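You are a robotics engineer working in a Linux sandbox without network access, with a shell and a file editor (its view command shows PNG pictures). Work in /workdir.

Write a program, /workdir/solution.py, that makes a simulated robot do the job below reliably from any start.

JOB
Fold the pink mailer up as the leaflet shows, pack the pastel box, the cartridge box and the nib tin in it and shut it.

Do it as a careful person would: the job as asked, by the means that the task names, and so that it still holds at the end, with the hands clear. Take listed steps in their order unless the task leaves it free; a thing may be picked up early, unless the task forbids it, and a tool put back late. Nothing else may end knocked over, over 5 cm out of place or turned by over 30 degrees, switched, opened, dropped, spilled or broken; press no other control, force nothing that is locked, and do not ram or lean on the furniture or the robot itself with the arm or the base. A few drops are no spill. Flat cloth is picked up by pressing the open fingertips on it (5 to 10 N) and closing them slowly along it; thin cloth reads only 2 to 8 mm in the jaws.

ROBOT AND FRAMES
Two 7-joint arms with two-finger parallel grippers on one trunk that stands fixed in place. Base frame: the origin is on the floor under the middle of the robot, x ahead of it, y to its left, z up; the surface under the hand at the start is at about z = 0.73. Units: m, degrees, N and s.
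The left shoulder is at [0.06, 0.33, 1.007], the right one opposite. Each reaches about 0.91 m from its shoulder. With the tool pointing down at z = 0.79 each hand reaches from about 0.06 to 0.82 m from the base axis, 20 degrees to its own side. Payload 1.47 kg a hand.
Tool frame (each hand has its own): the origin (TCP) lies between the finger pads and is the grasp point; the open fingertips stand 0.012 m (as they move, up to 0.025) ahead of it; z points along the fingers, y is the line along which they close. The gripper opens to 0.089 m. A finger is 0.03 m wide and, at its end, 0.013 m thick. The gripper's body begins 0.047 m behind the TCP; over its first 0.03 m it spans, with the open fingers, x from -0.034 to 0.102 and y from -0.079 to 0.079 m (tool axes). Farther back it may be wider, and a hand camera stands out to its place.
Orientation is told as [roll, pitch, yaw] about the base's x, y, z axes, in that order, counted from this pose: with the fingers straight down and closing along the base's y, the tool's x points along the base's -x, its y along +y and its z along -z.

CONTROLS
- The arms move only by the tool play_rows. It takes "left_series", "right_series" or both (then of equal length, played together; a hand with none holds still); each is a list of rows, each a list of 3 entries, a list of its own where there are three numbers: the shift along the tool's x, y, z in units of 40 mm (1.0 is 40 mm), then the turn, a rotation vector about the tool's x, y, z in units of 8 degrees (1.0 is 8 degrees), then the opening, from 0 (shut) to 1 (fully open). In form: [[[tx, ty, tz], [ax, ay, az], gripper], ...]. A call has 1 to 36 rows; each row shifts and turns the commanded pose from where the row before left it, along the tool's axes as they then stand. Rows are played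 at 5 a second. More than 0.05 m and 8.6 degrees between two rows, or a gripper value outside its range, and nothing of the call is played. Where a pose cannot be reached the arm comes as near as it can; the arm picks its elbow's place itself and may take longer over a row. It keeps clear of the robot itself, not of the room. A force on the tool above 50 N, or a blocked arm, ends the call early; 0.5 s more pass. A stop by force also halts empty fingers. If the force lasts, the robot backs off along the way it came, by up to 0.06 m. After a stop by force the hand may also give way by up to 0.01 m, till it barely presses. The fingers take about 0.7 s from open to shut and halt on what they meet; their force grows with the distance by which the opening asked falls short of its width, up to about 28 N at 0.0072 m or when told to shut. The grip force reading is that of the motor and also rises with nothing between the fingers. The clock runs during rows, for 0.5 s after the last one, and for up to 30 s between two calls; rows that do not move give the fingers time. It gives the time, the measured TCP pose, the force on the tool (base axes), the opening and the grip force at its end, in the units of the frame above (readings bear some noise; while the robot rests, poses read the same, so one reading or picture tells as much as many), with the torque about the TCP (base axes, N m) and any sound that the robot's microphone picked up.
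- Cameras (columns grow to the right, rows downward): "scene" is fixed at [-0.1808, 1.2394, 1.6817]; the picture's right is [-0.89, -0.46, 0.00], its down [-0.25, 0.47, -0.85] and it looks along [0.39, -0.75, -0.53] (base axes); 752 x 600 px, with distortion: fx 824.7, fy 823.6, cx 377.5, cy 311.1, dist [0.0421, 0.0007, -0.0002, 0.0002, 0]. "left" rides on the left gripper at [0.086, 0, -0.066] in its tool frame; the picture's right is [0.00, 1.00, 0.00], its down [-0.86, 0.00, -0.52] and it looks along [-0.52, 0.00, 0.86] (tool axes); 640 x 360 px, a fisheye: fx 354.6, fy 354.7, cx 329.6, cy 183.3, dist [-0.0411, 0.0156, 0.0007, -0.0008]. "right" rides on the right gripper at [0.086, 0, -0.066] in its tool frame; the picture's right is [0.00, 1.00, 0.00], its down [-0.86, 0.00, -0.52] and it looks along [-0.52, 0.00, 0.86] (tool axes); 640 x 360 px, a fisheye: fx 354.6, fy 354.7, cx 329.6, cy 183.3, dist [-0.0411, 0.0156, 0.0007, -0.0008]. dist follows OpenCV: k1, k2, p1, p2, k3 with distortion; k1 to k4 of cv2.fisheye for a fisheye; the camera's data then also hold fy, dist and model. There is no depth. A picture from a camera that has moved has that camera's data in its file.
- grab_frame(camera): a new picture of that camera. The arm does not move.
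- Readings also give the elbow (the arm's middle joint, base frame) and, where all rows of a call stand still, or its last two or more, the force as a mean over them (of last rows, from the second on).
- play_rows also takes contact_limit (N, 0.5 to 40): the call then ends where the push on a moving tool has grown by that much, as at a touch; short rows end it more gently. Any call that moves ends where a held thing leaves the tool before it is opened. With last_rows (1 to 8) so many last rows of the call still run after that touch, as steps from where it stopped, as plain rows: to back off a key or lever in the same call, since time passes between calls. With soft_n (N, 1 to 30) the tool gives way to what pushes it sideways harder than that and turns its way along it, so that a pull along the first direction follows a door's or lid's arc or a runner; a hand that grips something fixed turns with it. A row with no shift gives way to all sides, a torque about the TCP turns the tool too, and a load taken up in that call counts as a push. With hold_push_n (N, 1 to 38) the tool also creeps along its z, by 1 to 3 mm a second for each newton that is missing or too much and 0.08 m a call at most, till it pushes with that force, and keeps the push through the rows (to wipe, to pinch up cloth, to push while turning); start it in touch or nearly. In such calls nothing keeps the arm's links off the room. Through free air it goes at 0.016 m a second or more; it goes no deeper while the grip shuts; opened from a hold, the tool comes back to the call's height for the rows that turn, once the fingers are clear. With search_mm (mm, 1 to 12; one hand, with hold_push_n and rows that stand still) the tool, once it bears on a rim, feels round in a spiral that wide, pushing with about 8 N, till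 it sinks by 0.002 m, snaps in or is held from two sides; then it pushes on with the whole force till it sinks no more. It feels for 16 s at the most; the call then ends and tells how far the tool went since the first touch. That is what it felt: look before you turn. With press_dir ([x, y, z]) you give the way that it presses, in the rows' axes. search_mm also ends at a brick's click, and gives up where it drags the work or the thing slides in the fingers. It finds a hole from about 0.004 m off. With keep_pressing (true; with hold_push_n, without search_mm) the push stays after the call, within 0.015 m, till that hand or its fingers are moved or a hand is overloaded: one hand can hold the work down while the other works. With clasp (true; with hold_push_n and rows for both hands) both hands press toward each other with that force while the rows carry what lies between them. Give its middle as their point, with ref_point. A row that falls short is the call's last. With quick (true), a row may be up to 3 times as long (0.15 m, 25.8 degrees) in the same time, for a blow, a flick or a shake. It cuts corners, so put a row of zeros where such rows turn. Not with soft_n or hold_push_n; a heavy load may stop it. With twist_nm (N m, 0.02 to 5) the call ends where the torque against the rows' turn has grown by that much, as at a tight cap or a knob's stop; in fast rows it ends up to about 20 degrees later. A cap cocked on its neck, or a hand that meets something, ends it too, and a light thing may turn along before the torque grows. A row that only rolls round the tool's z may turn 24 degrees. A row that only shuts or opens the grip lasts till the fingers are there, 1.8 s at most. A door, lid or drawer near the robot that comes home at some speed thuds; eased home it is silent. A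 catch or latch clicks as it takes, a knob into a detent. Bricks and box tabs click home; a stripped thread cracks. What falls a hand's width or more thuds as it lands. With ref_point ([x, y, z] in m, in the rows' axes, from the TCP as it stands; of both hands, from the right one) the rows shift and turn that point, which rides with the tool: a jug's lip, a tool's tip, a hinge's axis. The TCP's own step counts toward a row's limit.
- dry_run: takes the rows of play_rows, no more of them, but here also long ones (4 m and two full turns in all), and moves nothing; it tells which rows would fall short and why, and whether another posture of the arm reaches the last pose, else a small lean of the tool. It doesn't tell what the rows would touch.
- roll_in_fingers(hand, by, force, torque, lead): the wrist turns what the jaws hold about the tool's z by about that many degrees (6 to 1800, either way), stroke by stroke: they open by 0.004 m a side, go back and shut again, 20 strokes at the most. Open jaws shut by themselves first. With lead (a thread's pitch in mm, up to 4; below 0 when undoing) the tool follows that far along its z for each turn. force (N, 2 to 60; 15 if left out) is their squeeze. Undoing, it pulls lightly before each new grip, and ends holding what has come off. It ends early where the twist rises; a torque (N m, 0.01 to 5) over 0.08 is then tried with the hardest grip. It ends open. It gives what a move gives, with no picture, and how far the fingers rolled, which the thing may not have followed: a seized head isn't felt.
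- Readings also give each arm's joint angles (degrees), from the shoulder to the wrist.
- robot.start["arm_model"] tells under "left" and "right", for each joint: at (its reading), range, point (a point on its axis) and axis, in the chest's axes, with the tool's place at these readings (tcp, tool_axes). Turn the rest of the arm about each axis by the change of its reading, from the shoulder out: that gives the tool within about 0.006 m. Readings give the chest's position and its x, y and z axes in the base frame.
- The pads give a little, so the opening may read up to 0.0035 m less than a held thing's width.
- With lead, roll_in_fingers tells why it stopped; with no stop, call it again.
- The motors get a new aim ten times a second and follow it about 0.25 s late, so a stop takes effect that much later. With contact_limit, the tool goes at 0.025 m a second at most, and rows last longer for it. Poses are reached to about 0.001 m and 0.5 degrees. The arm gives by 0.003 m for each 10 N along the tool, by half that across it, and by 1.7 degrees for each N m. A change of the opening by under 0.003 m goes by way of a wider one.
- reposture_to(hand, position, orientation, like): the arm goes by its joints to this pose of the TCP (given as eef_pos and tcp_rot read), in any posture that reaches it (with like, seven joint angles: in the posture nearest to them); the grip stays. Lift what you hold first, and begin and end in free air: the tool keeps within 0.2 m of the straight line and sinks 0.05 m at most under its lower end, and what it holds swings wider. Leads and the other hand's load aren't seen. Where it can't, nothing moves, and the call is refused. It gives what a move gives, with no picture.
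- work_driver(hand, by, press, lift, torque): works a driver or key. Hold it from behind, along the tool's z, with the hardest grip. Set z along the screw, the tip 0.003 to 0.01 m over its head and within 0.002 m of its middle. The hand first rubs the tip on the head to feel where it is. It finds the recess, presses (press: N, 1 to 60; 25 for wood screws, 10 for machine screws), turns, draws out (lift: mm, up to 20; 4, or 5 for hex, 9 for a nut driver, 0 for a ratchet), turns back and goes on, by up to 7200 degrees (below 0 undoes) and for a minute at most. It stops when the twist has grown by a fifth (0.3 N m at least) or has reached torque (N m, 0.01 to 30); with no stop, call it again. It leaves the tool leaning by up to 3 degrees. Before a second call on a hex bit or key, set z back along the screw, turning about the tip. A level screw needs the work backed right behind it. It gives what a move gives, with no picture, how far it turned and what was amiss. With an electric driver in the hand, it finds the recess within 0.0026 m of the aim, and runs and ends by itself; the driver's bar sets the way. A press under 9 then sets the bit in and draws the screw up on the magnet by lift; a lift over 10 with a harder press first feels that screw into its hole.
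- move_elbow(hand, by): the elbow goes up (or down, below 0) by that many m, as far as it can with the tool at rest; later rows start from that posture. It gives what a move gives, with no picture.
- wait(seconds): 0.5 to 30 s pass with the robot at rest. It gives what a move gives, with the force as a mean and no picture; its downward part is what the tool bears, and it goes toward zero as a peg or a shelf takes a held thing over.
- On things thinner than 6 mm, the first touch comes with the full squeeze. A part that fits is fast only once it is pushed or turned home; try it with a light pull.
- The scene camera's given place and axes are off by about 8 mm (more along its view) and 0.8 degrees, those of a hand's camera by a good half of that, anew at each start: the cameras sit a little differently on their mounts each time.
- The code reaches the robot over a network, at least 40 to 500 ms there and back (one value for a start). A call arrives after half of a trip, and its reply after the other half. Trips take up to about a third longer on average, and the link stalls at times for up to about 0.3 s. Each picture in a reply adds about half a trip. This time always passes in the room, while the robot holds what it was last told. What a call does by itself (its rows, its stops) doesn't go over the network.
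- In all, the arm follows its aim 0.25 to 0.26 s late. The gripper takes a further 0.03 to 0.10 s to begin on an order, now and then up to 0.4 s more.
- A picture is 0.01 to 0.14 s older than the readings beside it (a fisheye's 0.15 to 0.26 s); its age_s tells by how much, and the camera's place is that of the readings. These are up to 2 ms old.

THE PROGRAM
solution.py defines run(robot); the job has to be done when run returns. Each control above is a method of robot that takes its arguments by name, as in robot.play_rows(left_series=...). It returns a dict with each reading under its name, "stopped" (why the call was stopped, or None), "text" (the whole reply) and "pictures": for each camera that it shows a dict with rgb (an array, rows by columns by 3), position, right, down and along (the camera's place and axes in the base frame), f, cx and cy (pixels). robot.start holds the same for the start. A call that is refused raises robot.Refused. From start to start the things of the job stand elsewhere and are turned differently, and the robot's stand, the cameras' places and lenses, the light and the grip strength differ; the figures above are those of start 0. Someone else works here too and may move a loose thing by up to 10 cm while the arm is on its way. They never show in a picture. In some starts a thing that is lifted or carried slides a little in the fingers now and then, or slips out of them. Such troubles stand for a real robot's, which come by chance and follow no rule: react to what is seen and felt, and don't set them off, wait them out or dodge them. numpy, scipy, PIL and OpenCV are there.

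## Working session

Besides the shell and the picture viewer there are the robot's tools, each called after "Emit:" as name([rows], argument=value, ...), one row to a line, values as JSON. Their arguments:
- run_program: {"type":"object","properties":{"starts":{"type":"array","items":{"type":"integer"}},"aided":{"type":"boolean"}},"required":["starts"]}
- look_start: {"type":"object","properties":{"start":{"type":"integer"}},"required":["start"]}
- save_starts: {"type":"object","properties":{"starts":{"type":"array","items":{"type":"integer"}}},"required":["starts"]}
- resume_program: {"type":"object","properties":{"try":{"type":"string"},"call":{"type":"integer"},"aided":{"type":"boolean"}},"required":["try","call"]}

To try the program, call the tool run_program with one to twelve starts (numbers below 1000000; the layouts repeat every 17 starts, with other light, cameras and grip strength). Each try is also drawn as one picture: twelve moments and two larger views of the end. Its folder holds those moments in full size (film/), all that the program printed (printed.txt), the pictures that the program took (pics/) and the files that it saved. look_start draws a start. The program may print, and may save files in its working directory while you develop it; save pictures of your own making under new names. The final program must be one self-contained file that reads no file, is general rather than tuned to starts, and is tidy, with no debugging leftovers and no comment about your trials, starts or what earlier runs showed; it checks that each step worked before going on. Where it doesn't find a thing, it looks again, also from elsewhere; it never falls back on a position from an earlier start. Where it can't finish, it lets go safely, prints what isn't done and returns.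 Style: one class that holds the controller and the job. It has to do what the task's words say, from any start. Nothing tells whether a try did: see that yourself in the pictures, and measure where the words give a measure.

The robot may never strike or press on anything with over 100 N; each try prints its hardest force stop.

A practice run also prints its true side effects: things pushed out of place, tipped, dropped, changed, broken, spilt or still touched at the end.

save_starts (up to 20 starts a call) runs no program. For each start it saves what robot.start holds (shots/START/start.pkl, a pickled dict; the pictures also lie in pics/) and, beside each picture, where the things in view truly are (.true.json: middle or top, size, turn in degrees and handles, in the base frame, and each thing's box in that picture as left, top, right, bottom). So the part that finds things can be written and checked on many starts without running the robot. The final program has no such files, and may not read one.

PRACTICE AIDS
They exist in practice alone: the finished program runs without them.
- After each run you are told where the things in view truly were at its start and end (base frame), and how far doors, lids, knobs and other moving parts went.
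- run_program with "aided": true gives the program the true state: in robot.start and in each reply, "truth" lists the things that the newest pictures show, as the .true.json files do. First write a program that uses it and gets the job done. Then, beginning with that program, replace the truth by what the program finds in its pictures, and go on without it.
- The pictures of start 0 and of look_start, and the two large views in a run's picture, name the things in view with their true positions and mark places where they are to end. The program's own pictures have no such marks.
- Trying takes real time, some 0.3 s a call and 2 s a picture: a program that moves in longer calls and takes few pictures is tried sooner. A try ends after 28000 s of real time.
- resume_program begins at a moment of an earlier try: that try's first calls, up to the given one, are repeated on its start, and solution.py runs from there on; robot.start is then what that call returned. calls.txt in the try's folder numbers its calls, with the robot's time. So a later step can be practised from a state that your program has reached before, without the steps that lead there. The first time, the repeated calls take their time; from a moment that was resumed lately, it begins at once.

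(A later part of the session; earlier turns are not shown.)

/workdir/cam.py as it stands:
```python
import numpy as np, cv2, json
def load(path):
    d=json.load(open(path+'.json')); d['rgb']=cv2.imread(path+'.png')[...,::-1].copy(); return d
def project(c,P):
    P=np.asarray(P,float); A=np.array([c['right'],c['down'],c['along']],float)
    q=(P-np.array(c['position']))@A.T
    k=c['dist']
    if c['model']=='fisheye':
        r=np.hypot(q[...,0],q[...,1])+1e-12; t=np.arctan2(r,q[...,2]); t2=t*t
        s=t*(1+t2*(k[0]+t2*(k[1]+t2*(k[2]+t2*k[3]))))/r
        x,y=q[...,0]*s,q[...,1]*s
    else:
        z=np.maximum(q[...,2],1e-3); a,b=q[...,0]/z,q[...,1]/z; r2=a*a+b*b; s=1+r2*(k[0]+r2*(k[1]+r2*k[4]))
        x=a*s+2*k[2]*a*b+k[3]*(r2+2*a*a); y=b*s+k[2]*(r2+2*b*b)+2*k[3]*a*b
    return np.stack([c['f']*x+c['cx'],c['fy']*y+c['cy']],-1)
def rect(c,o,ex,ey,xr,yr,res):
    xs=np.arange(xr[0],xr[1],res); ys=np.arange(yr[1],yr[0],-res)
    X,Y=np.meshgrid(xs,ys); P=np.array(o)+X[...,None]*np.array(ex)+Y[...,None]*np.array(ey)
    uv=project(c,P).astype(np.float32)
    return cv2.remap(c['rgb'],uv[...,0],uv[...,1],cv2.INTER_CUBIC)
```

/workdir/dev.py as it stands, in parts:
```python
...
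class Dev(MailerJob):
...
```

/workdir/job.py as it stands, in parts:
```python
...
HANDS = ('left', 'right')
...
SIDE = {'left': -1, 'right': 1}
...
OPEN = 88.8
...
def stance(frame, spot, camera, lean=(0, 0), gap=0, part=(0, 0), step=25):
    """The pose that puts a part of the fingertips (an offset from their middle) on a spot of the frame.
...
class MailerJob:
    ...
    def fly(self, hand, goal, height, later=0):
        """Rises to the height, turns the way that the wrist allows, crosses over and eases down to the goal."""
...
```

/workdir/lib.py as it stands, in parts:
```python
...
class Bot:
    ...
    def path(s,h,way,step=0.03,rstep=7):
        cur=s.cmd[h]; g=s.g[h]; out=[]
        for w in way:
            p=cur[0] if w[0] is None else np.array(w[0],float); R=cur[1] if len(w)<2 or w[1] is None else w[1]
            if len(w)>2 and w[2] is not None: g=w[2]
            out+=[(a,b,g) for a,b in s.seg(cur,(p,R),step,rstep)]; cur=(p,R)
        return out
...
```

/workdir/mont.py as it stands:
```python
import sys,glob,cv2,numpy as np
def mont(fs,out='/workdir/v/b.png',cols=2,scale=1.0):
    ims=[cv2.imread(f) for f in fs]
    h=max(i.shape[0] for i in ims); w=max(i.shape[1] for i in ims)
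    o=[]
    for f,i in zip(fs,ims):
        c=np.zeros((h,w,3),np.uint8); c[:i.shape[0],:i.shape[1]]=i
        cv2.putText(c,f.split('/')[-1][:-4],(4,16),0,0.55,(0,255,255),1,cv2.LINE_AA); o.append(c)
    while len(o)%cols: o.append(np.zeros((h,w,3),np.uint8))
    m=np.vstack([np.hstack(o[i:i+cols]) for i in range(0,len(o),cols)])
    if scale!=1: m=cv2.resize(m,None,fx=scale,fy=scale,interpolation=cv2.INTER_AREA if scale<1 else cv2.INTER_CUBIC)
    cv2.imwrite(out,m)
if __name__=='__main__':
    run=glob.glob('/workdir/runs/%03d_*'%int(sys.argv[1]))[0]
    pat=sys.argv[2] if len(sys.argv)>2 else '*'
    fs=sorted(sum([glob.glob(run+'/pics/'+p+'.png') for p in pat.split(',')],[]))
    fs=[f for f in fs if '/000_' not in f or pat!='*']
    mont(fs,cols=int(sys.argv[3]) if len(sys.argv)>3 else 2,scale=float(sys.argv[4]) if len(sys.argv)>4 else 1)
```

```bash
cd /workdir; sed -n 308,425p job.py; cat shots/0/pics/000_left.json; cat shots/0/pics/000_scene.json; python3 -c "
import json;d=json.load(open('shots/0/pics/000_scene.true.json'))
for t in d['things']: print(t)"
```

```text
    def clearance(self, spots):
        """How far spots of the table (complex numbers) are from things that must not be touched."""
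        cells = (spots - MAP_CORNER) / CELL
        return self.room[np.clip(cells.real.astype(int), 0, MAP_SHAPE[0] - 1),
                         np.clip(cells.imag.astype(int), 0, MAP_SHAPE[1] - 1)]

    def misplacement(self, middle, yaw):
        return np.hypot(abs(middle - self.site), 200 * np.angle(np.exp(1j * (yaw + np.pi / 2))))

    def balance(self):
        return complex(*point(self.box, 0, BALANCE.imag, 0)[:2]), np.radians(azimuth(self.box.axes[:, 0]))

    def plan_push(self):
        """The first push (hand, number, length) of a short series that brings the blank to the work site."""
        spot, inward, direction, curve = (v[None, :, None] for v in pushes())
        lengths = vec(0, 8, 16, 28, 44, 62, 82, 104, 128, 154, 182)
        rim = along_outline(OUTLINE, 24) - BALANCE
        middle, yaw = (np.array([v]) for v in self.balance())
        first, best = None, (np.inf, None)
        for depth in range(1, 8):
            middles, yaws = pushed(middle[:, None, None], yaw[:, None, None], direction, curve, lengths)
            spin = np.exp(1j * yaws)
            finger = middles + spin * (spot - BALANCE - 14 * inward * (lengths == 0))
            room = self.clearance(middles[..., None] + spin[..., None] * rim).min(-1)
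            free = (room >= np.minimum(room[..., :1], 14)) & (middles.real > self.edge + 70)
            free &= (self.clearance(finger) > 30) & (finger.real > max(self.edge, 240))
            reach = [abs(finger - complex(*SHOULDER[hand][:2])) for hand in HANDS]
            able = [np.logical_and.accumulate(free & (r > 240) & (r < 700), -1) for r in reach]
            cost = np.where((able[0] | able[1]) & (lengths > 0), self.misplacement(middles, yaws), np.inf).ravel()
            order = np.argsort(cost)[:np.isfinite(cost).sum()]
            if not len(order):
                break
            middles, yaws = middles.ravel()[order], yaws.ravel()[order]
            grain = max(6, min(30, cost[order[0]] / 4))
            cells = np.round(np.c_[middles.real, middles.imag, 150 * yaws] / grain)
            keep = np.sort(np.unique(cells, axis=0, return_index=True)[1])[:70]
            parent, number, length = np.unravel_index(order[keep], finger.shape)
            if first is None:
                left = able[0] & (~able[1] | (reach[0] < reach[1]))
                first = np.c_[~left[parent, number, length], number, lengths[length]]
            else:
                first = first[parent]
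            middle, yaw = middles[keep], yaws[keep]
            score = max(cost[order[0]], 8) + 6 * depth
            if score < best[0]:
                best = score, first[0]
            if cost[order[0]] < 12:
                break
        return None if best[1] is None else (HANDS[int(best[1][0])], int(best[1][1]), best[1][2])

    def push_blank(self, hand, number, length):
        spot, inward, direction, curve = (v[number] for v in pushes())
        middles, yaws = pushed(*self.balance(), direction, curve, np.linspace(0, length, int(length // 30) + 2))
        track = middles + np.exp(1j * yaws) * (spot - BALANCE)
        track = np.r_[track[0] - 14 * inward * np.exp(1j * yaws[0]), track]
        half = len(track) // 2
        outward = np.angle(track[half] - complex(*SHOULDER[hand][:2]), True)

        def awkward(flip):
            camera = np.degrees(yaws) + flip
            lens = track[1:].real + 100 * cos(camera)
            return abs(wrap(camera[half] - outward)) + 200 * (lens.max() > self.leaflet + 20 or lens.min() < 200)
        cameras = np.degrees(np.r_[yaws[0], yaws]) + min((0, 180), key=awkward)
        poses = [stance(self.table, (z.real, z.imag, 0), camera) for z, camera in zip(track, cameras)]
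        self.fly(hand, shifted(poses[0], 20 * UP), 100, cameras[half] - cameras[0])
        self.move(hand, *self.land(hand, poses[0], 3))
        self.press(hand, -UP, 6)
        sunk = self.aim[hand].p - poses[0].p
        self.move(hand, *(shifted(pose, sunk, 6.5) for pose in poses[1:]))
        away = -6 * inward * np.exp(1j * yaws[-1])
        self.move(hand, shifted(poses[-1], vec(away.real, away.imag, 0), 4), shifted(poses[-1], vec(away.real, away.imag, 25)))

    # Folding

    def half(self, hand):
        """The mailer's frame, mirrored so that +x is this hand's side."""
        return Frame(self.box.origin, self.box.axes @ np.diag([SIDE[hand], 1, 1]))

    def meet_edge(self, hand, pose, outward, newtons, height, on_table=True):
        """Brings a finger down beside a flat flap and leans it on the flap's edge; gives the aim's offset."""
        beside = shifted(pose, 8 * outward)
        self.fly(hand, shifted(beside, 20 * UP), height)
        self.move(hand, *self.land(hand, beside, 1), rest=2)
        self.move(hand, shifted(self.aim[hand], -6 * outward, 4), shifted(self.aim[hand], -11 * outward, 2), rest=2)
        for _ in range(5):
            felt = self.force(hand)
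            rise = np.clip((felt[2] - 2.5) / 6, -1, 1) * on_table
            advance = np.clip((newtons - felt @ outward) / 1.8, -3, 5)
            if abs(rise) < 0.35 and abs(advance) < 0.8:
                break
            self.move(hand, shifted(self.aim[hand], rise * UP - advance * outward, 2), rest=2)
        self.note(hand, Frame(pose.p, np.c_[outward, np.cross(UP, outward), UP]), 'preload')
        return (self.aim[hand].p - pose.p) @ outward, (self.aim[hand].p - pose.p)[2]

    def pin_floor(self, hand, y=-8, forward=0, x=45, lean=24):
        self.hold(hand, stance(self.half(hand), (x, y, CARD), 0, (lean, -forward), 12), 110)

    def let_go(self, hand):
        """Takes a pinning finger off the card and the hand out of the way."""
        pose = self.measured(hand)._replace(gap=self.aim[hand].gap)
        self.move(hand, shifted(pose, 3 * UP, 4), shifted(pose, 70 * UP))
        self.aside(hand)

    def aside(self, hand):
        self.fly(hand, stance(self.half(hand), (240, 0, 170), 0, gap=self.aim[hand].gap), 110)

    def raise_front(self, hand):
        hinge = inner(self.half(hand), 30, -49, -90)

        def pad(angle, depth, length=55):
            lean = np.interp(angle, (20, 70), (8, 3))
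            x, _, z = on_flap(angle, length, depth)
            return stance(hinge, (x, 0, z), 90, (lean, 0), OPEN, (OPEN / 2, 0), 14)
        short, _ = self.meet_edge(hand, pad(0, 6), hinge.axes[:, 0], 5, 100, False)
        self.move(hand, *(pad(angle, 7, 55 + short) for angle in (3, 8, 15, 23, 32)), pad(45, 7, 55 + short / 2),
                  pad(58, 7), pad(70, 8), pad(80, 10), *(pad(angle, 11) for angle in range(90, 151, 10)),
                  shifted(pad(150, 11), hinge.axes @ vec(-2, 0, -5), 4), rest=2)
        self.note(hand, hinge, 'deep'); self.locate(hand, False)
{"position": [0.3359, 0.189, 1.1104], "right": [0.0001, 1.0, -0.0009], "down": [0.8564, 0.0003, 0.5162], "along": [0.5162, -0.0008, -0.8564], "f": 354.6, "cx": 329.6, "cy": 183.3, "fy": 354.7, "dist": [-0.0411, 0.0156, 0.0007, -0.0008], "model": "fisheye", "age_s": 0.2}{"position": [-0.1808, 1.2394, 1.6817], "right": [-0.886, -0.4637, 0.0], "down": [-0.2457, 0.4696, -0.848], "along": [0.3932, -0.7513, -0.53], "f": 824.7, "cx": 377.5, "cy": 311.1, "fy": 823.6, "dist": [0.0421, 0.0007, -0.0002, 0.0002, 0], "model": "radial", "age_s": 0.079}{'name': 'pink mailer', 'centre': [0.336, -0.126, 0.731], 'size': [0.176, 0.098, 0.003], 'yaw': -103.0, 'tilt': 0, 'foot_top_z': [0.73, 0.733], 'box': [407, 301, 496, 353]}
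{'name': 'pastel box', 'centre': [0.499, 0.161, 0.739], 'size': [0.078, 0.05, 0.018], 'yaw': -111.0, 'tilt': 0, 'foot_top_z': [0.73, 0.748], 'box': [289, 357, 338, 391]}
{'name': 'pink mailer inside', 'top': [0.34, -0.126, 0.733], 'size': [0.132, 0.071], 'yaw': -103.0}
{'name': 'cartridge box', 'centre': [0.599, 0.105, 0.738], 'size': [0.058, 0.04, 0.017], 'yaw': -114.0, 'tilt': 0, 'foot_top_z': [0.73, 0.747], 'box': [268, 332, 304, 358]}
{'name': 'nib tin', 'centre': [0.302, 0.188, 0.738], 'size': [0.06, 0.036, 0.017], 'yaw': -58.0, 'tilt': 0, 'foot_top_z': [0.73, 0.747], 'box': [389, 399, 412, 426]}
{'name': 'pink mailer tuck flap', 'centre': [0.553, -0.175, 0.731], 'handles': [[0.569, -0.179, 0.731]], 'moves': 'turns', 'axis': [-0.22, -0.97, 0.0], 'pivot': [0.53, -0.17, 0.731], 'now': -0.0, 'shut_open': [90.0, 0.0], 'box': [346, 276, 400, 307]}
{'name': 'pink mailer lid', 'centre': [0.484, -0.159, 0.731], 'moves': 'turns', 'axis': [-0.22, -0.97, 0.0], 'pivot': [0.438, -0.149, 0.731], 'now': -0.0, 'shut_open': [90.0, 0.0], 'box': [356, 280, 435, 324]}
{'name': 'pink mailer right lid wing', 'centre': [0.463, -0.254, 0.731], 'handles': [[0.468, -0.274, 0.731]], 'moves': 'turns', 'axis': [-0.97, 0.22, 0.0], 'pivot': [0.465, -0.234, 0.731], 'now': 0.0, 'shut_open': [90.0, 0.0], 'box': [404, 276, 436, 295]}
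{'name': 'pink mailer left lid wing', 'centre': [0.506, -0.065, 0.731], 'handles': [[0.519, -0.05, 0.731]], 'moves': 'turns', 'axis': [0.97, -0.22, 0.0], 'pivot': [0.5, -0.084, 0.731], 'now': 0.0, 'shut_open': [90.0, 0.0], 'box': [350, 309, 389, 327]}
{'name': 'pink mailer back wall', 'centre': [0.411, -0.143, 0.731], 'moves': 'turns', 'axis': [-0.22, -0.97, 0.0], 'pivot': [0.384, -0.136, 0.731], 'now': -0.0, 'shut_open': [90.0, 0.0], 'box': [387, 294, 456, 334]}
{'name': 'mailer leaflet', 'centre': [0.752, -0.064, 0.863], 'size': [0.42, 0.193, 0.265], 'yaw': -92.0, 'tilt': 0, 'foot_top_z': [0.73, 0.995], 'box': [172, 144, 355, 350]}
{'name': 'pink mailer right back ear', 'centre': [0.386, -0.246, 0.731], 'handles': [[0.379, -0.26, 0.731]], 'moves': 'turns', 'axis': [-0.97, 0.22, 0.0], 'pivot': [0.393, -0.226, 0.731], 'now': 0.0, 'shut_open': [90.0, 0.0], 'box': [438, 289, 466, 302]}
{'name': 'pink mailer left back ear', 'centre': [0.433, -0.039, 0.731], 'handles': [[0.433, -0.023, 0.731]], 'moves': 'turns', 'axis': [0.97, -0.22, 0.0], 'pivot': [0.431, -0.06, 0.731], 'now': 0.0, 'shut_open': [90.0, 0.0], 'box': [381, 325, 407, 343]}
{'name': 'teal art marker cap', 'centre': [0.42, 0.289, 0.74], 'size': [0.018, 0.019, 0.042], 'yaw': 82.0, 'tilt': 90, 'foot_top_z': [0.73, 0.749], 'box': [302, 416, 327, 434]}
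{'name': 'yellow art marker cap', 'centre': [0.328, 0.286, 0.74], 'size': [0.018, 0.019, 0.042], 'yaw': 102.0, 'tilt': 90, 'foot_top_z': [0.73, 0.749], 'box': [348, 432, 374, 447]}
{'name': 'pink mailer right outer wall', 'centre': [0.31, -0.239, 0.731], 'moves': 'turns', 'axis': [-0.97, 0.22, 0.0], 'pivot': [0.317, -0.212, 0.731], 'now': -0.0, 'shut_open': [90.0, 0.0], 'box': [458, 291, 511, 318]}
```

View /workdir/shots/0/pics/000_scene.png

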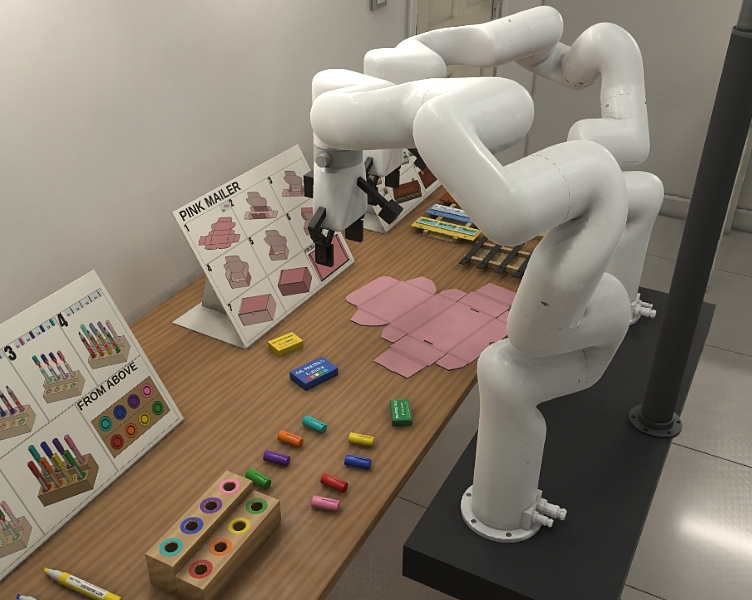

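```bash
cd /workdir; python3 -c "
from mont import mont
mont(['shots/%d/pics/000_%s.png'%(s,h) for s in (0,1,5,9,14,16) for h in ('left','right')],cols=3,scale=0.8)
import json,pickle,numpy as np
for s in range(17):
    T={}
    for c in ('scene','left','right'):
        for t in json.load(open('shots/%d/pics/000_%s.true.json'%(s,c)))['things']: T[t['name']]=t
    st=pickle.load(open('shots/%d/start.pkl'%s,'rb'))
    f=lambda n: ('%4d %4d %4d'%(1000*T[n]['centre'][0],1000*T[n]['centre'][1],T[n]['yaw']) if n in T else '   -    -    -')
    print(s,'|'.join(f(n) for n in ('pink mailer','pastel box','cartridge box','nib tin','mailer leaflet','yellow art marker cap')),np.round(st['left_eef_pos'],2),np.round(st['right_eef_pos'],2))
"
```

```text
0  336 -126 -103| 499  161 -111| 599  105 -114| 302  188  -58| 752  -64  -92| 328  286  102 [0.42 0.19 1.04] [ 0.53 -0.18  0.98]
1  638 -341 -170| 448    5  169| 750  -38  -73| 592  -19  -21|   -    -    -| 478  136  102 [0.45 0.09 1.  ] [ 0.43 -0.41  1.07]
2  591  -82  137| 474  207  110| 796  192   98| 591  153   88|   -    -    -|   -    -    - [0.41 0.22 1.07] [ 0.44 -0.13  0.99]
3  592 -103  139| 470  104  -73| 673   -3   89| 614  153   45|   -    -    -| 428  186  102 [0.45 0.21 1.03] [ 0.47 -0.19  0.97]
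4  539 -137  -76| 480  156   63| 624   83  -16| 734   51  -31|   -    -    -| 478  236  102 [0.49 0.22 0.97] [ 0.41 -0.21  1.06]
5  637 -206 -112| 519   44  146| 692  157   72| 610   38   89|   -    -    -| 528  236  102 [0.43 0.17 1.02] [ 0.39 -0.24  1.04]
6  610  -76  153| 480  108  -24| 742  166 -146| 595  110  103|   -    -    -| 429  235  102 [0.41 0.21 1.03] [ 0.45 -0.13  1.05]
7  437 -103  153| 569  239  -79| 627   59  164| 417  169 -126|   -    -    -| 378  286  102 [0.49 0.21 0.99] [ 0.44 -0.15  1.05]
8  353  -44 -135| 279  113  154| 433  189   19| 573  104   36|   -    -    -|   -    -    - [0.39 0.25 1.07] [ 0.44 -0.15  1.01]
9  509 -265  -62| 488   55  -98| 724   31 -136| 567   30 -179|   -    -    -|   -    -    - [0.39 0.04 1.07] [ 0.4  -0.33  0.97]
10  561 -242  -81| 435  -66  110| 487   33  105| 597   26    0|   -    -    -| 478  136  102 [0.39 0.04 1.07] [ 0.4  -0.24  1.07]
11  565 -285 -150| 510   44 -164| 517  -88 -128| 680  137   74|   -    -    -|   -    -    - [0.46 0.04 1.02] [ 0.48 -0.41  0.99]
12  452 -256 -102| 571   18  -86| 664  -66  124| 645  114  -45|   -    -    -| 429  135  102 [0.45 0.11 1.02] [ 0.44 -0.38  0.99]
13  560 -286 -166| 414  -20  -45| 725   21 -134| 526   37  -84|   -    -    -| 428  186  102 [0.46 0.05 0.99] [ 0.47 -0.35  0.99]
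14  468 -264  -63| 477   57  -98| 570   -7   43| 672  -23 -162|   -    -    -| 428  186  102 [0.45 0.11 1.04] [ 0.49 -0.3   1.01]
15  474 -134  -18| 407  253  125| 408  164  -15| 527  145 -148|   -    -    -|   -    -    - [0.4  0.24 1.07] [ 0.47 -0.13  1.  ]
16  555 -184   45| 329  118  135| 324 -170   38| 509  168  154|   -    -    -| 328  236  102 [0.44 0.15 1.04] [ 0.46 -0.3   1.03]
```

View /workdir/v/b.png

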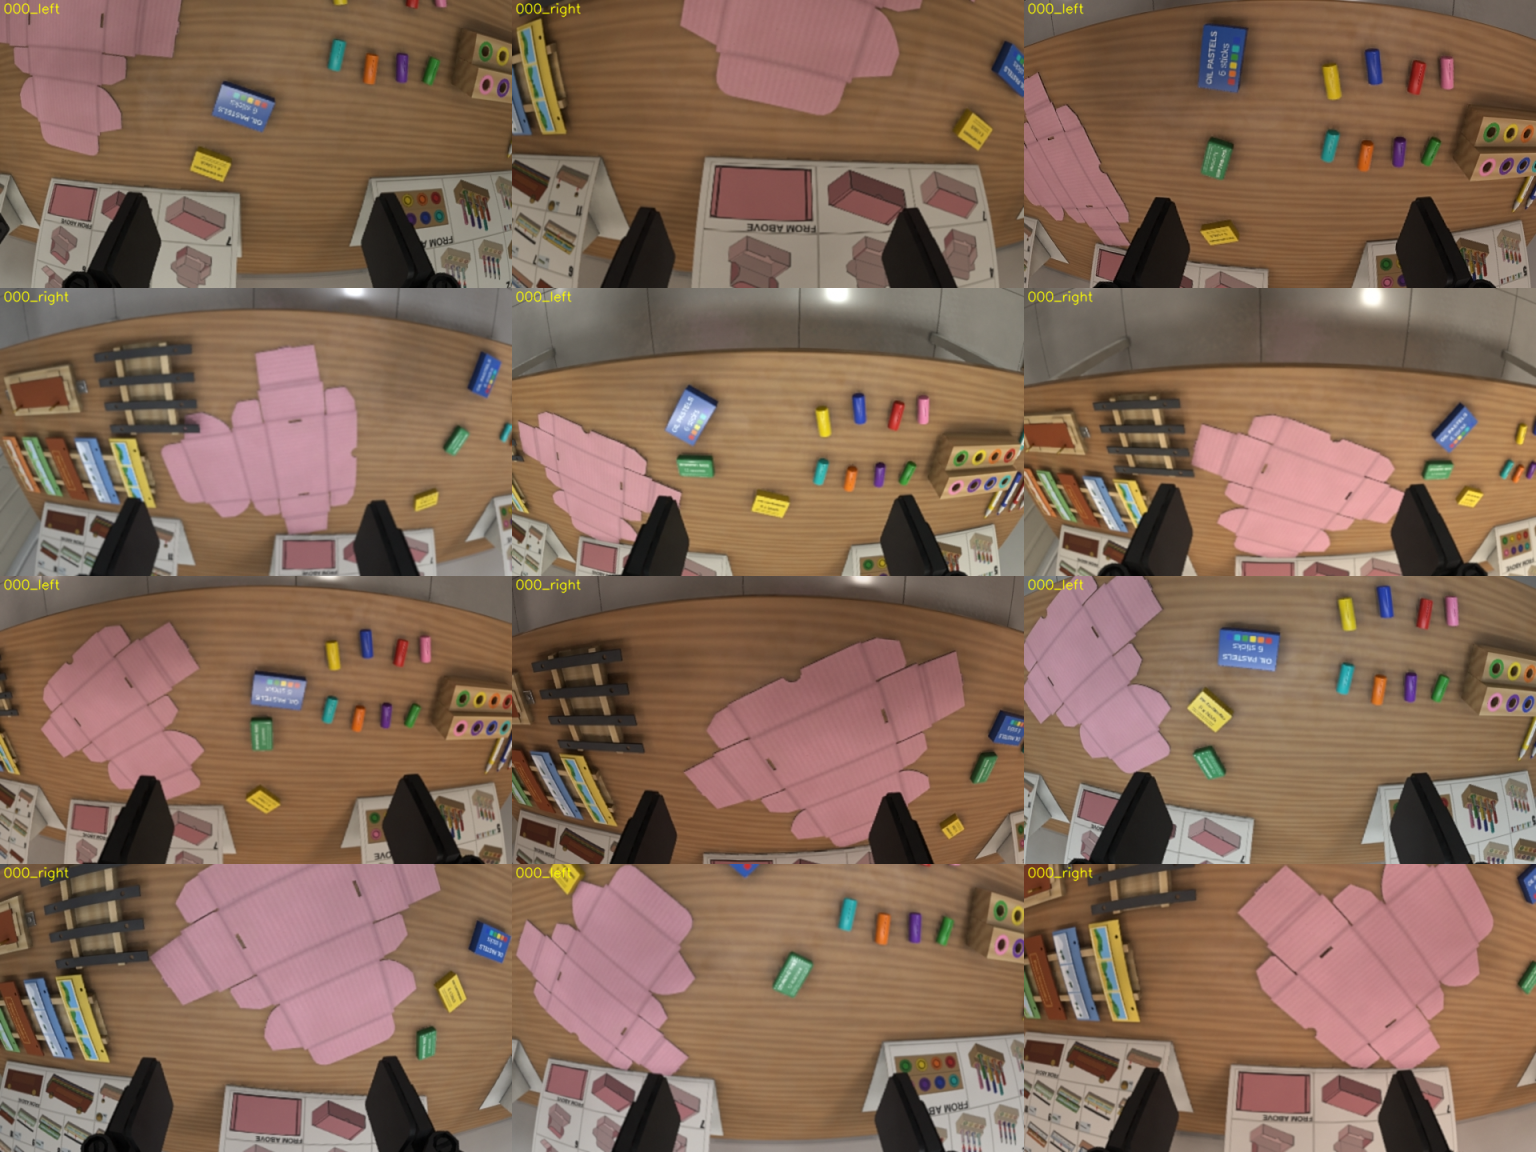

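```bash
cd /workdir; cat > solution.py <<'E'
import sys; sys.path.insert(0,'/workdir')
from dev import *
import json,time
def run(robot):
    s=Dev(robot); t0=time.time(); print('wall',time.strftime('%X'))
    out=[]
    for spot,cam in (((330,150),180),((500,150),90),((560,170),0)):
        for h in HANDS:
            k=-SIDE[h]
            s.fly(h,stance(s.table,(spot[0],k*spot[1]-50+(0 if k>0 else -30),300),k*cam,gap=OPEN),300)
        for h in HANDS:
            q=robot.grab_frame(camera=h); out.append(q.get('truth'))
    json.dump(out,open('truth.json','w')); print('wall',time.strftime('%X'),time.time()-t0,q.keys(),q['pictures'][h].keys(),q['time'])
E
```

```text
(no output)
```

Emit:
run_program(starts=[0,1,5,16], aided=true)

```text
start 0: the program crashed; ended at 22 s after 12 calls; force stops 0; side effects: none; picture: runs/110_start0/film.png
truly, at the start (base frame, m): pink mailer middle [0.336, -0.126, 0.731], turned -103.0 degrees; pastel box middle [0.499, 0.161, 0.739], turned -111.0 degrees; pink mailer inside top [0.34, -0.126, 0.733], turned -103.0 degrees; cartridge box middle [0.599, 0.105, 0.738], turned -114.0 degrees; nib tin middle [0.302, 0.188, 0.738], turned -58.0 degrees; pink mailer tuck flap middle [0.553, -0.175, 0.731], turned to -0.0 degrees (shut 90.0, open 0.0); pink mailer lid middle [0.484, -0.159, 0.731], turned to -0.0 degrees (shut 90.0, open 0.0); pink mailer right lid wing middle [0.463, -0.254, 0.731], turned to 0.0 degrees (shut 90.0, open 0.0); pink mailer left lid wing middle [0.506, -0.065, 0.731], turned to 0.0 degrees (shut 90.0, open 0.0); pink mailer back wall middle [0.411, -0.143, 0.731], turned to -0.0 degrees (shut 90.0, open 0.0); mailer leaflet middle [0.752, -0.064, 0.863], turned -92.0 degrees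; pink mailer right back ear middle [0.386, -0.246, 0.731], turned to 0.0 degrees (shut 90.0, open 0.0); pink mailer left back ear middle [0.433, -0.039, 0.731], turned to 0.0 degrees (shut 90.0, open 0.0); teal art marker cap middle [0.42, 0.289, 0.74], turned 82.0 degrees; yellow art marker cap middle [0.328, 0.286, 0.74], turned 102.0 degrees; pink mailer right outer wall middle [0.31, -0.239, 0.731], turned to -0.0 degrees (shut 90.0, open 0.0)
truly, at the end (base frame, m): pink mailer middle [0.336, -0.126, 0.731], turned -103.0 degrees; pastel box middle [0.499, 0.161, 0.739], turned -111.0 degrees; pink mailer inside top [0.34, -0.126, 0.733], turned -103.0 degrees; cartridge box middle [0.599, 0.105, 0.738], turned -114.0 degrees; nib tin middle [0.302, 0.188, 0.738], turned -58.0 degrees; pink mailer tuck flap middle [0.553, -0.175, 0.731], turned to -0.0 degrees (shut 90.0, open 0.0); pink mailer right lid wing middle [0.463, -0.254, 0.731], turned to 0.0 degrees (shut 90.0, open 0.0); pink mailer lid middle [0.484, -0.159, 0.731], turned to -0.0 degrees (shut 90.0, open 0.0); mailer leaflet middle [0.752, -0.064, 0.863], turned -92.0 degrees; pink mailer right back ear middle [0.386, -0.246, 0.731], turned to 0.0 degrees (shut 90.0, open 0.0); pink mailer back wall middle [0.411, -0.143, 0.731], turned to -0.0 degrees (shut 90.0, open 0.0); pink mailer left lid wing middle [0.506, -0.065, 0.731], turned to 0.0 degrees (shut 90.0, open 0.0); pink mailer left inner wall middle [0.376, 0.047, 0.731], turned to -0.0 degrees (shut 90.0, open 0.0); pink mailer left back ear middle [0.433, -0.039, 0.731], turned to 0.0 degrees (shut 90.0, open 0.0); teal art marker cap middle [0.42, 0.289, 0.74], turned 82.0 degrees; pink mailer left wall top middle [0.369, 0.018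, 0.731], turned to -0.0 degrees (shut 90.0, open 0.0)
truly, parts that move: pink mailer tuck flap turns from 90 (shut) to 0 (open) degrees: -0 at the start, -0 to -0 on the way, -0 at the end; pink mailer lid turns from 90 (shut) to 0 (open) degrees: -0 at the start, -0 to -0 on the way, -0 at the end; pink mailer right lid wing turns from 90 (shut) to 0 (open) degrees: 0 at the start, 0 to 0 on the way, 0 at the end; pink mailer left lid wing turns from 90 (shut) to 0 (open) degrees: 0 at the start, 0 to 0 on the way, 0 at the end; pink mailer back wall turns from 90 (shut) to 0 (open) degrees: -0 at the start, -0 to -0 on the way, -0 at the end; pink mailer right back ear turns from 90 (shut) to 0 (open) degrees: 0 at the start, 0 to 0 on the way, 0 at the end; pink mailer left back ear turns from 90 (shut) to 0 (open) degrees: 0 at the start, 0 to 0 on the way, 0 at the end; pink mailer right outer wall turns from 90 (shut) to 0 (open) degrees: -0 at the start, -0 to -0 on the way, -0 at the end
wall 16:24:19
Traceback (most recent call last):
  File "solution.py", line 13, in run
    json.dump(out,open('truth.json','w')); print('wall',time.strftime('%X'),time.time()-t0,q.keys(),q['pictures'][h].keys(),q['time'])
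                                                                                                                            ~^^^^^^^^
KeyError: 'time'

start 1: the program crashed; ended at 25 s after 12 calls; force stops 0; side effects: none; picture: runs/110_start1/film.png
truly, at the start (base frame, m): pink mailer middle [0.638, -0.341, 0.731], turned -170.0 degrees; pastel box middle [0.448, 0.005, 0.739], turned 169.0 degrees; pink mailer inside top [0.639, -0.345, 0.733], turned -170.0 degrees; cartridge box middle [0.75, -0.038, 0.738], turned -73.0 degrees; nib tin middle [0.592, -0.019, 0.738], turned -21.0 degrees; yellow art marker cap middle [0.478, 0.136, 0.74], turned 102.0 degrees; blue art marker cap middle [0.457, 0.186, 0.74], turned 102.0 degrees; teal art marker cap middle [0.57, 0.139, 0.74], turned 82.0 degrees; red art marker cap middle [0.467, 0.247, 0.74], turned 87.0 degrees; orange art marker cap middle [0.586, 0.191, 0.74], turned 89.0 degrees; purple art marker cap middle [0.58, 0.242, 0.74], turned 98.0 degrees; pink art marker cap middle [0.456, 0.292, 0.74], turned 103.0 degrees; pink mailer right inner wall middle [0.464, -0.372, 0.731], turned to -0.0 degrees (shut 90.0, open 0.0); pink mailer right wall top middle [0.493, -0.367, 0.731], turned to -0.0 degrees (shut 90.0, open 0.0); pink mailer right outer wall middle [0.524, -0.361, 0.731], turned to -0.0 degrees (shut 90.0, open 0.0); green art marker cap middle [0.579, 0.296, 0.74], turned 80.0 degrees
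truly, at the end (base frame, m): pink mailer middle [0.638, -0.341, 0.731], turned -170.0 degrees; pastel box middle [0.448, 0.005, 0.739], turned 169.0 degrees; pink mailer inside top [0.639, -0.345, 0.733], turned -170.0 degrees; cartridge box middle [0.75, -0.038, 0.738], turned -73.0 degrees; nib tin middle [0.592, -0.019, 0.738], turned -21.0 degrees; teal art marker cap middle [0.57, 0.139, 0.74], turned 82.0 degrees; orange art marker cap middle [0.586, 0.191, 0.74], turned 89.0 degrees; yellow art marker cap middle [0.478, 0.136, 0.74], turned 102.0 degrees; pink mailer right front ear middle [0.52, -0.286, 0.731], turned to -0.0 degrees (shut 90.0, open 0.0); pink mailer front wall middle [0.625, -0.266, 0.731], turned to 0.0 degrees (shut 90.0, open 0.0); blue art marker cap middle [0.457, 0.186, 0.74], turned 102.0 degrees; purple art marker cap middle [0.58, 0.242, 0.74], turned 98.0 degrees; pink mailer right outer wall middle [0.524, -0.361, 0.731], turned to -0.0 degrees (shut 90.0, open 0.0); pink mailer right wall top middle [0.493, -0.367, 0.731], turned to -0.0 degrees (shut 90.0, open 0.0); red art marker cap middle [0.467, 0.247, 0.74], turned 87.0 degrees; pink mailer right inner wall middle [0.464, -0.372, 0.731], turned to -0.0 degrees (shut 90.0, open 0.0)
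truly, parts that move: pink mailer right inner wall turns from 90 (shut) to 0 (open) degrees: -0 at the start, -0 to -0 on the way, -0 at the end; pink mailer right wall top turns from 90 (shut) to 0 (open) degrees: -0 at the start, -0 to -0 on the way, -0 at the end; pink mailer right outer wall turns from 90 (shut) to 0 (open) degrees: -0 at the start, -0 to -0 on the way, -0 at the end; pink mailer right back ear turns from 90 (shut) to 0 (open) degrees: 0 at the start, 0 to 0 on the way, 0 at the end; pink mailer right front ear turns from 90 (shut) to 0 (open) degrees: -0 at the start, -0 to -0 on the way, -0 at the end; pink mailer front wall turns from 90 (shut) to 0 (open) degrees: 0 at the start, 0 to 0 on the way, 0 at the end
wall 16:24:17
Traceback (most recent call last):
  File "solution.py", line 13, in run
    json.dump(out,open('truth.json','w')); print('wall',time.strftime('%X'),time.time()-t0,q.keys(),q['pictures'][h].keys(),q['time'])
                                                                                                                            ~^^^^^^^^
KeyError: 'time'

start 5: the program crashed; ended at 18 s after 12 calls; force stops 0; side effects: none; picture: runs/110_start5/film.png
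truly, at the start (base frame, m): pink mailer middle [0.637, -0.206, 0.733], turned -112.0 degrees; pastel box middle [0.519, 0.044, 0.739], turned 146.0 degrees; pink mailer inside top [0.641, -0.208, 0.734], turned -112.0 degrees; cartridge box middle [0.692, 0.157, 0.738], turned 72.0 degrees; nib tin middle [0.61, 0.038, 0.738], turned 89.0 degrees; yellow art marker cap middle [0.528, 0.236, 0.74], turned 102.0 degrees; blue art marker cap middle [0.507, 0.286, 0.74], turned 102.0 degrees; pink mailer right front ear middle [0.527, -0.276, 0.732], turned to 1.0 degrees (shut 90.0, open 0.0); red art marker cap middle [0.517, 0.347, 0.74], turned 87.0 degrees; teal art marker cap middle [0.62, 0.239, 0.74], turned 82.0 degrees; pink mailer front wall middle [0.566, -0.178, 0.733], turned to 0.1 degrees (shut 90.0, open 0.0); pink art marker cap middle [0.506, 0.392, 0.74], turned 103.0 degrees; orange art marker cap middle [0.636, 0.291, 0.74], turned 89.0 degrees; pink mailer right outer wall middle [0.593, -0.314, 0.732], turned to 0.9 degrees (shut 90.0, open 0.0); pink mailer right wall top middle [0.581, -0.342, 0.732], turned to 0.1 degrees (shut 90.0, open 0.0); pink mailer right inner wall middle [0.57, -0.37, 0.732], turned to 0.1 degrees (shut 90.0, open 0.0)
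truly, at the end (base frame, m): pink mailer middle [0.65, -0.184, 0.733], turned -119.0 degrees; pastel box middle [0.519, 0.044, 0.739], turned 146.0 degrees; pink mailer inside top [0.653, -0.186, 0.734], turned -119.0 degrees; cartridge box middle [0.692, 0.157, 0.738], turned 72.0 degrees; nib tin middle [0.61, 0.038, 0.738], turned 89.0 degrees; pink mailer right front ear middle [0.533, -0.241, 0.732], turned to 1.0 degrees (shut 90.0, open 0.0); pink mailer right outer wall middle [0.594, -0.286, 0.731], turned to 0.8 degrees (shut 90.0, open 0.0); pink mailer right wall top middle [0.579, -0.313, 0.731], turned to 0.2 degrees (shut 90.0, open 0.0); pink mailer right inner wall middle [0.565, -0.339, 0.732], turned to 0.1 degrees (shut 90.0, open 0.0); yellow art marker cap middle [0.528, 0.236, 0.74], turned 102.0 degrees; pink mailer front wall middle [0.583, -0.147, 0.733], turned to 0.1 degrees (shut 90.0, open 0.0); teal art marker cap middle [0.62, 0.239, 0.74], turned 82.0 degrees; pink mailer right back ear middle [0.665, -0.313, 0.732], turned to 1.2 degrees (shut 90.0, open 0.0); pink mailer back wall middle [0.717, -0.221, 0.733], turned to -0.1 degrees (shut 90.0, open 0.0); blue art marker cap middle [0.507, 0.286, 0.74], turned 102.0 degrees; orange art marker cap middle [0.636, 0.291, 0.74], turned 89.0 degrees
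truly, parts that move: pink mailer right front ear turns from 90 (shut) to 0 (open) degrees: 1 at the start, 0.9 to 1.1 on the way, 1 at the end; pink mailer front wall turns from 90 (shut) to 0 (open) degrees: 0.1 at the start, 0.1 to 0.1 on the way, 0.1 at the end; pink mailer right outer wall turns from 90 (shut) to 0 (open) degrees: 0.9 at the start, 0.6 to 1 on the way, 0.8 at the end; pink mailer right wall top turns from 90 (shut) to 0 (open) degrees: 0.1 at the start, 0.1 to 0.3 on the way, 0.2 at the end; pink mailer right inner wall turns from 90 (shut) to 0 (open) degrees: 0.1 at the start, 0.1 to 0.2 on the way, 0.1 at the end; pink mailer left front ear turns from 90 (shut) to 0 (open) degrees: -0.1 at the start, -0.1 to -0.1 on the way, -0.1 at the end; pink mailer left inner wall turns from 90 (shut) to 0 (open) degrees: -0.1 at the start, -0.1 to -0.1 on the way, -0.1 at the end; pink mailer left wall top turns from 90 (shut) to 0 (open) degrees: -0.1 at the start, -0.1 to -0.1 on the way, -0.1 at the end
wall 16:24:19
Traceback (most recent call last):
  File "solution.py", line 13, in run
    json.dump(out,open('truth.json','w')); print('wall',time.strftime('%X'),time.time()-t0,q.keys(),q['pictures'][h].keys(),q['time'])
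                                                                                                                            ~^^^^^^^^
KeyError: 'time'

start 16: the program crashed; ended at 23 s after 12 calls; force stops 0; side effects: none; picture: runs/110_start16/film.png
truly, at the start (base frame, m): pink mailer middle [0.555, -0.184, 0.733], turned 45.0 degrees; pastel box middle [0.329, 0.118, 0.739], turned 135.0 degrees; pink mailer inside top [0.552, -0.181, 0.734], turned 45.0 degrees; cartridge box middle [0.324, -0.17, 0.738], turned 38.0 degrees; nib tin middle [0.509, 0.168, 0.738], turned 154.0 degrees; pink mailer left wall top middle [0.452, -0.288, 0.733], turned to -0.1 degrees (shut 90.0, open 0.0); pink mailer left inner wall middle [0.43, -0.31, 0.733], turned to 0.2 degrees (shut 90.0, open 0.0); pink mailer left outer wall middle [0.473, -0.266, 0.733], turned to -0.1 degrees (shut 90.0, open 0.0); pink mailer left front ear middle [0.534, -0.312, 0.735], turned to -0.1 degrees (shut 90.0, open 0.0); teal art marker cap middle [0.42, 0.239, 0.74], turned 82.0 degrees; pink mailer left back ear middle [0.427, -0.207, 0.732], turned to 0.4 degrees (shut 90.0, open 0.0); yellow art marker cap middle [0.328, 0.236, 0.74], turned 102.0 degrees; orange art marker cap middle [0.436, 0.291, 0.74], turned 89.0 degrees; pink mailer front wall middle [0.609, -0.237, 0.735], turned to -0.1 degrees (shut 90.0, open 0.0); pink mailer left lid wing middle [0.379, -0.146, 0.732], turned to 0.6 degrees (shut 90.0, open 0.0); album spacer middle [0.414, -0.495, 0.747], turned -90.0 degrees
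truly, at the end (base frame, m): pink mailer middle [0.565, -0.212, 0.733], turned 48.0 degrees; pastel box middle [0.329, 0.118, 0.739], turned 135.0 degrees; pink mailer inside top [0.562, -0.21, 0.734], turned 48.0 degrees; cartridge box middle [0.315, -0.177, 0.738], turned 34.0 degrees; nib tin middle [0.509, 0.168, 0.738], turned 154.0 degrees; pink mailer front wall middle [0.621, -0.264, 0.734], turned to -0.1 degrees (shut 90.0, open 0.0); pink mailer left outer wall middle [0.487, -0.298, 0.733], turned to -0.1 degrees (shut 90.0, open 0.0); pink mailer left front ear middle [0.549, -0.341, 0.734], turned to -0.1 degrees (shut 90.0, open 0.0); pink mailer back wall middle [0.509, -0.16, 0.732], turned to 0.8 degrees (shut 90.0, open 0.0); pink mailer left wall top middle [0.466, -0.321, 0.733], turned to -0.0 degrees (shut 90.0, open 0.0); pink mailer left back ear middle [0.438, -0.24, 0.732], turned to 0.4 degrees (shut 90.0, open 0.0); mailer leaflet middle [0.812, -0.19, 0.863], turned -90.0 degrees; pink mailer right front ear middle [0.692, -0.185, 0.733], turned to -1.0 degrees (shut 90.0, open 0.0); pink mailer left inner wall middle [0.446, -0.343, 0.733], turned to 0.2 degrees (shut 90.0, open 0.0); pink mailer right outer wall middle [0.643, -0.127, 0.732], turned to -0.1 degrees (shut 90.0, open 0.0); pink mailer right lid wing middle [0.519, -0.038, 0.732], turned to 0.5 degrees (shut 90.0, open 0.0)
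truly, parts that move: pink mailer left wall top turns from 90 (shut) to 0 (open) degrees: -0.1 at the start, -0.1 to -0 on the way, -0 at the end; pink mailer left inner wall turns from 90 (shut) to 0 (open) degrees: 0.2 at the start, 0.2 to 0.2 on the way, 0.2 at the end; pink mailer left outer wall turns from 90 (shut) to 0 (open) degrees: -0.1 at the start, -0.3 to -0.1 on the way, -0.1 at the end; pink mailer left front ear turns from 90 (shut) to 0 (open) degrees: -0.1 at the start, -0.1 to -0.1 on the way, -0.1 at the end; pink mailer left back ear turns from 90 (shut) to 0 (open) degrees: 0.4 at the start, 0.4 to 0.4 on the way, 0.4 at the end; pink mailer front wall turns from 90 (shut) to 0 (open) degrees: -0.1 at the start, -0.1 to -0 on the way, -0.1 at the end; pink mailer left lid wing turns from 90 (shut) to 0 (open) degrees: 0.6 at the start, 0.4 to 0.6 on the way, 0.5 at the end; pink mailer tuck flap turns from 90 (shut) to 0 (open) degrees: 0.3 at the start, 0.3 to 0.4 on the way, 0.4 at the end
wall 16:24:19
Traceback (most recent call last):
  File "solution.py", line 13, in run
    json.dump(out,open('truth.json','w')); print('wall',time.strftime('%X'),time.time()-t0,q.keys(),q['pictures'][h].keys(),q['time'])
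                                                                                                                            ~^^^^^^^^
KeyError: 'time'
```

```bash
cd /workdir; ls runs | tail -4; ls runs/110*/ runs/110*/pics; cat runs/11[0-3]*/printed.txt | cut -c1-400
```

```text
110_start0
110_start1
110_start16
110_start5
runs/110_start0/:
calls.txt
film
film.png
log.txt
pics
printed.txt
solution.py
truth.json

runs/110_start0/pics:
000_left.json
000_left.png
000_right.json
000_right.png
000_scene.json
000_scene.png
004_left.json
004_left.png
005_right.json
005_right.png
009_left.json
009_left.png
010_right.json
010_right.png
014_left.json
014_left.png
015_right.json
015_right.png

runs/110_start1/:
calls.txt
film
film.png
log.txt
pics
printed.txt
solution.py
truth.json

runs/110_start1/pics:
000_left.json
000_left.png
000_right.json
000_right.png
000_scene.json
000_scene.png
004_left.json
004_left.png
005_right.json
005_right.png
009_left.json
009_left.png
010_right.json
010_right.png
015_left.json
015_left.png
016_right.json
016_right.png

runs/110_start16/:
calls.txt
film
film.png
log.txt
pics
printed.txt
solution.py
truth.json

runs/110_start16/pics:
000_left.json
000_left.png
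000_right.json
000_right.png
000_scene.json
000_scene.png
003_left.json
003_left.png
005_right.json
005_right.png
009_left.json
009_left.png
010_right.json
010_right.png
014_left.json
014_left.png
015_right.json
015_right.png

runs/110_start5/:
calls.txt
film
film.png
log.txt
pics
printed.txt
solution.py
truth.json

runs/110_start5/pics:
000_left.json
000_left.png
000_right.json
000_right.png
000_scene.json
000_scene.png
003_left.json
003_left.png
004_right.json
004_right.png
008_left.json
008_left.png
009_right.json
009_right.png
013_left.json
013_left.png
014_right.json
014_right.png
wall 16:24:19
Traceback (most recent call last):
  File "solution.py", line 13, in run
    json.dump(out,open('truth.json','w')); print('wall',time.strftime('%X'),time.time()-t0,q.keys(),q['pictures'][h].keys(),q['time'])
                                                                                                                            ~^^^^^^^^
KeyError: 'time'
wall 16:24:17
Traceback (most recent call last):
  File "solution.py", line 13, in run
    json.dump(out,open('truth.json','w')); print('wall',time.strftime('%X'),time.time()-t0,q.keys(),q['pictures'][h].keys(),q['time'])
                                                                                                                            ~^^^^^^^^
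KeyError: 'time'
wall 16:24:19
Traceback (most recent call last):
  File "solution.py", line 13, in run
    json.dump(out,open('truth.json','w')); print('wall',time.strftime('%X'),time.time()-t0,q.keys(),q['pictures'][h].keys(),q['time'])
                                                                                                                            ~^^^^^^^^
KeyError: 'time'
wall 16:24:19
Traceback (most recent call last):
  File "solution.py", line 13, in run
    json.dump(out,open('truth.json','w')); print('wall',time.strftime('%X'),time.time()-t0,q.keys(),q['pictures'][h].keys(),q['time'])
                                                                                                                            ~^^^^^^^^
KeyError: 'time'
```

```bash
cd /workdir; cat > rv.py <<'E'
import sys,glob,json,numpy as np,cv2
from cam import *
rows=[]
for r in sys.argv[1:]:
    fs=sorted(glob.glob('runs/%s/pics/0*_[lr]*.png'%r))
    T=json.load(open('runs/%s/truth.json'%r))
    print([[ (t['centre'],t['yaw']) for t in q if t['name']=='pink mailer'] for q in T])
    ims=[rect(load(f[:-4]),(0,0,.73),(0,-1,0),(1,0,0),(-.5,.65),(.15,1.0),.003)[...,::-1] for f in fs]
    rows+= [np.hstack(ims[0::2]),np.hstack(ims[1::2])]
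cv2.imwrite('v/b.png',np.vstack(rows))
E
python3 rv.py 110_start5 110_start16; cat runs/110_start5/calls.txt; cat runs/110_start5/log.txt | cut -c1-200
```

```text
[[([0.641, -0.2, 0.733], -115.0)], [([0.641, -0.2, 0.733], -115.0)], [([0.647, -0.188, 0.733], -118.0)], [([0.647, -0.188, 0.733], -118.0)], [([0.65, -0.184, 0.733], -119.0)], [([0.65, -0.184, 0.733], -119.0)]]
[[([0.559, -0.192, 0.733], 47.0)], [([0.559, -0.193, 0.733], 47.0)], [([0.563, -0.205, 0.733], 47.0)], [([0.563, -0.205, 0.733], 47.0)], [([0.565, -0.211, 0.733], 47.0)], [([0.565, -0.212, 0.733], 47.0)]]
1 2.1 s play_rows
2 3.9 s play_rows
3 4.1 s grab_frame
4 4.3 s grab_frame
5 8.4 s play_rows
6 12.4 s play_rows
7 12.6 s grab_frame
8 12.8 s grab_frame
9 15.3 s play_rows
10 17.8 s play_rows
11 17.9 s grab_frame
12 18.1 s grab_frame
l t=2.1 aim=[ 330.   100.  1042.2] err=[-0.1 -0.4 -0.9] F=[-0.8 -0.5  0.2] gap=88.8 q=[44, -24, -3, 128, -1, 76, -138] el=[  10.1  382.1 1293.4] | [ 394.4 -242.4 1040.7] [-0.  -0.3  0.1] 
r t=3.9 aim=[ 330.  -230.  1042.2] err=[-0.9 -0.9 -0.8] F=[-0.8 -0.   0.2] gap=88.7 q=[71, -49, -34, 136, -25, 88, -132] el=[  20.5 -522.9 1232. ] | [ 330.2   99.7 1041.3] [-0.2 -0.2 -0.1] 
l t=8.4 aim=[ 500.   100.  1042.2] err=[-0.3  0.1  0.6] F=[ 0.3 -0.  -0. ] gap=88.8 q=[16, 3, 12, 100, 0, 76, 118] el=[ 123.2  300.6 1294.2] | [ 329.4 -230.9 1041.5] [-0.2 -0.   0.1] 
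r t=12.4 aim=[ 500.  -230.  1042.2] err=[-0.4 -0.9 -0.2] F=[-0.   0.1 -0. ] gap=88.7 q=[26, -6, -12, 111, -1, 75, 104] el=[  85.3 -328.5 1299.5] | [ 499.3  100.1 1042.9] [-0.1  0.   0.5] 
l t=15.3 aim=[ 560.   120.  1042.2] err=[0.2 1.2 0.4] F=[0.5 0.2 0.1] gap=88.8 q=[10, 13, 14, 89, -3, 79, 25] el=[ 173.1  296.5 1276.3] | [ 499.5 -231.  1042. ] [-0.  -0.   0.2] 
r t=17.8 aim=[ 560.  -250.  1042.2] err=[-0.2 -0.6 -0.7] F=[ 0.4 -0.1  0.1] gap=88.7 q=[22, 5, -14, 98, 1, 76, 8] el=[ 137.1 -309.3 1291.1] | [ 560.1  121.2 1042.7] [-0.2  0.2  0.1] 
```

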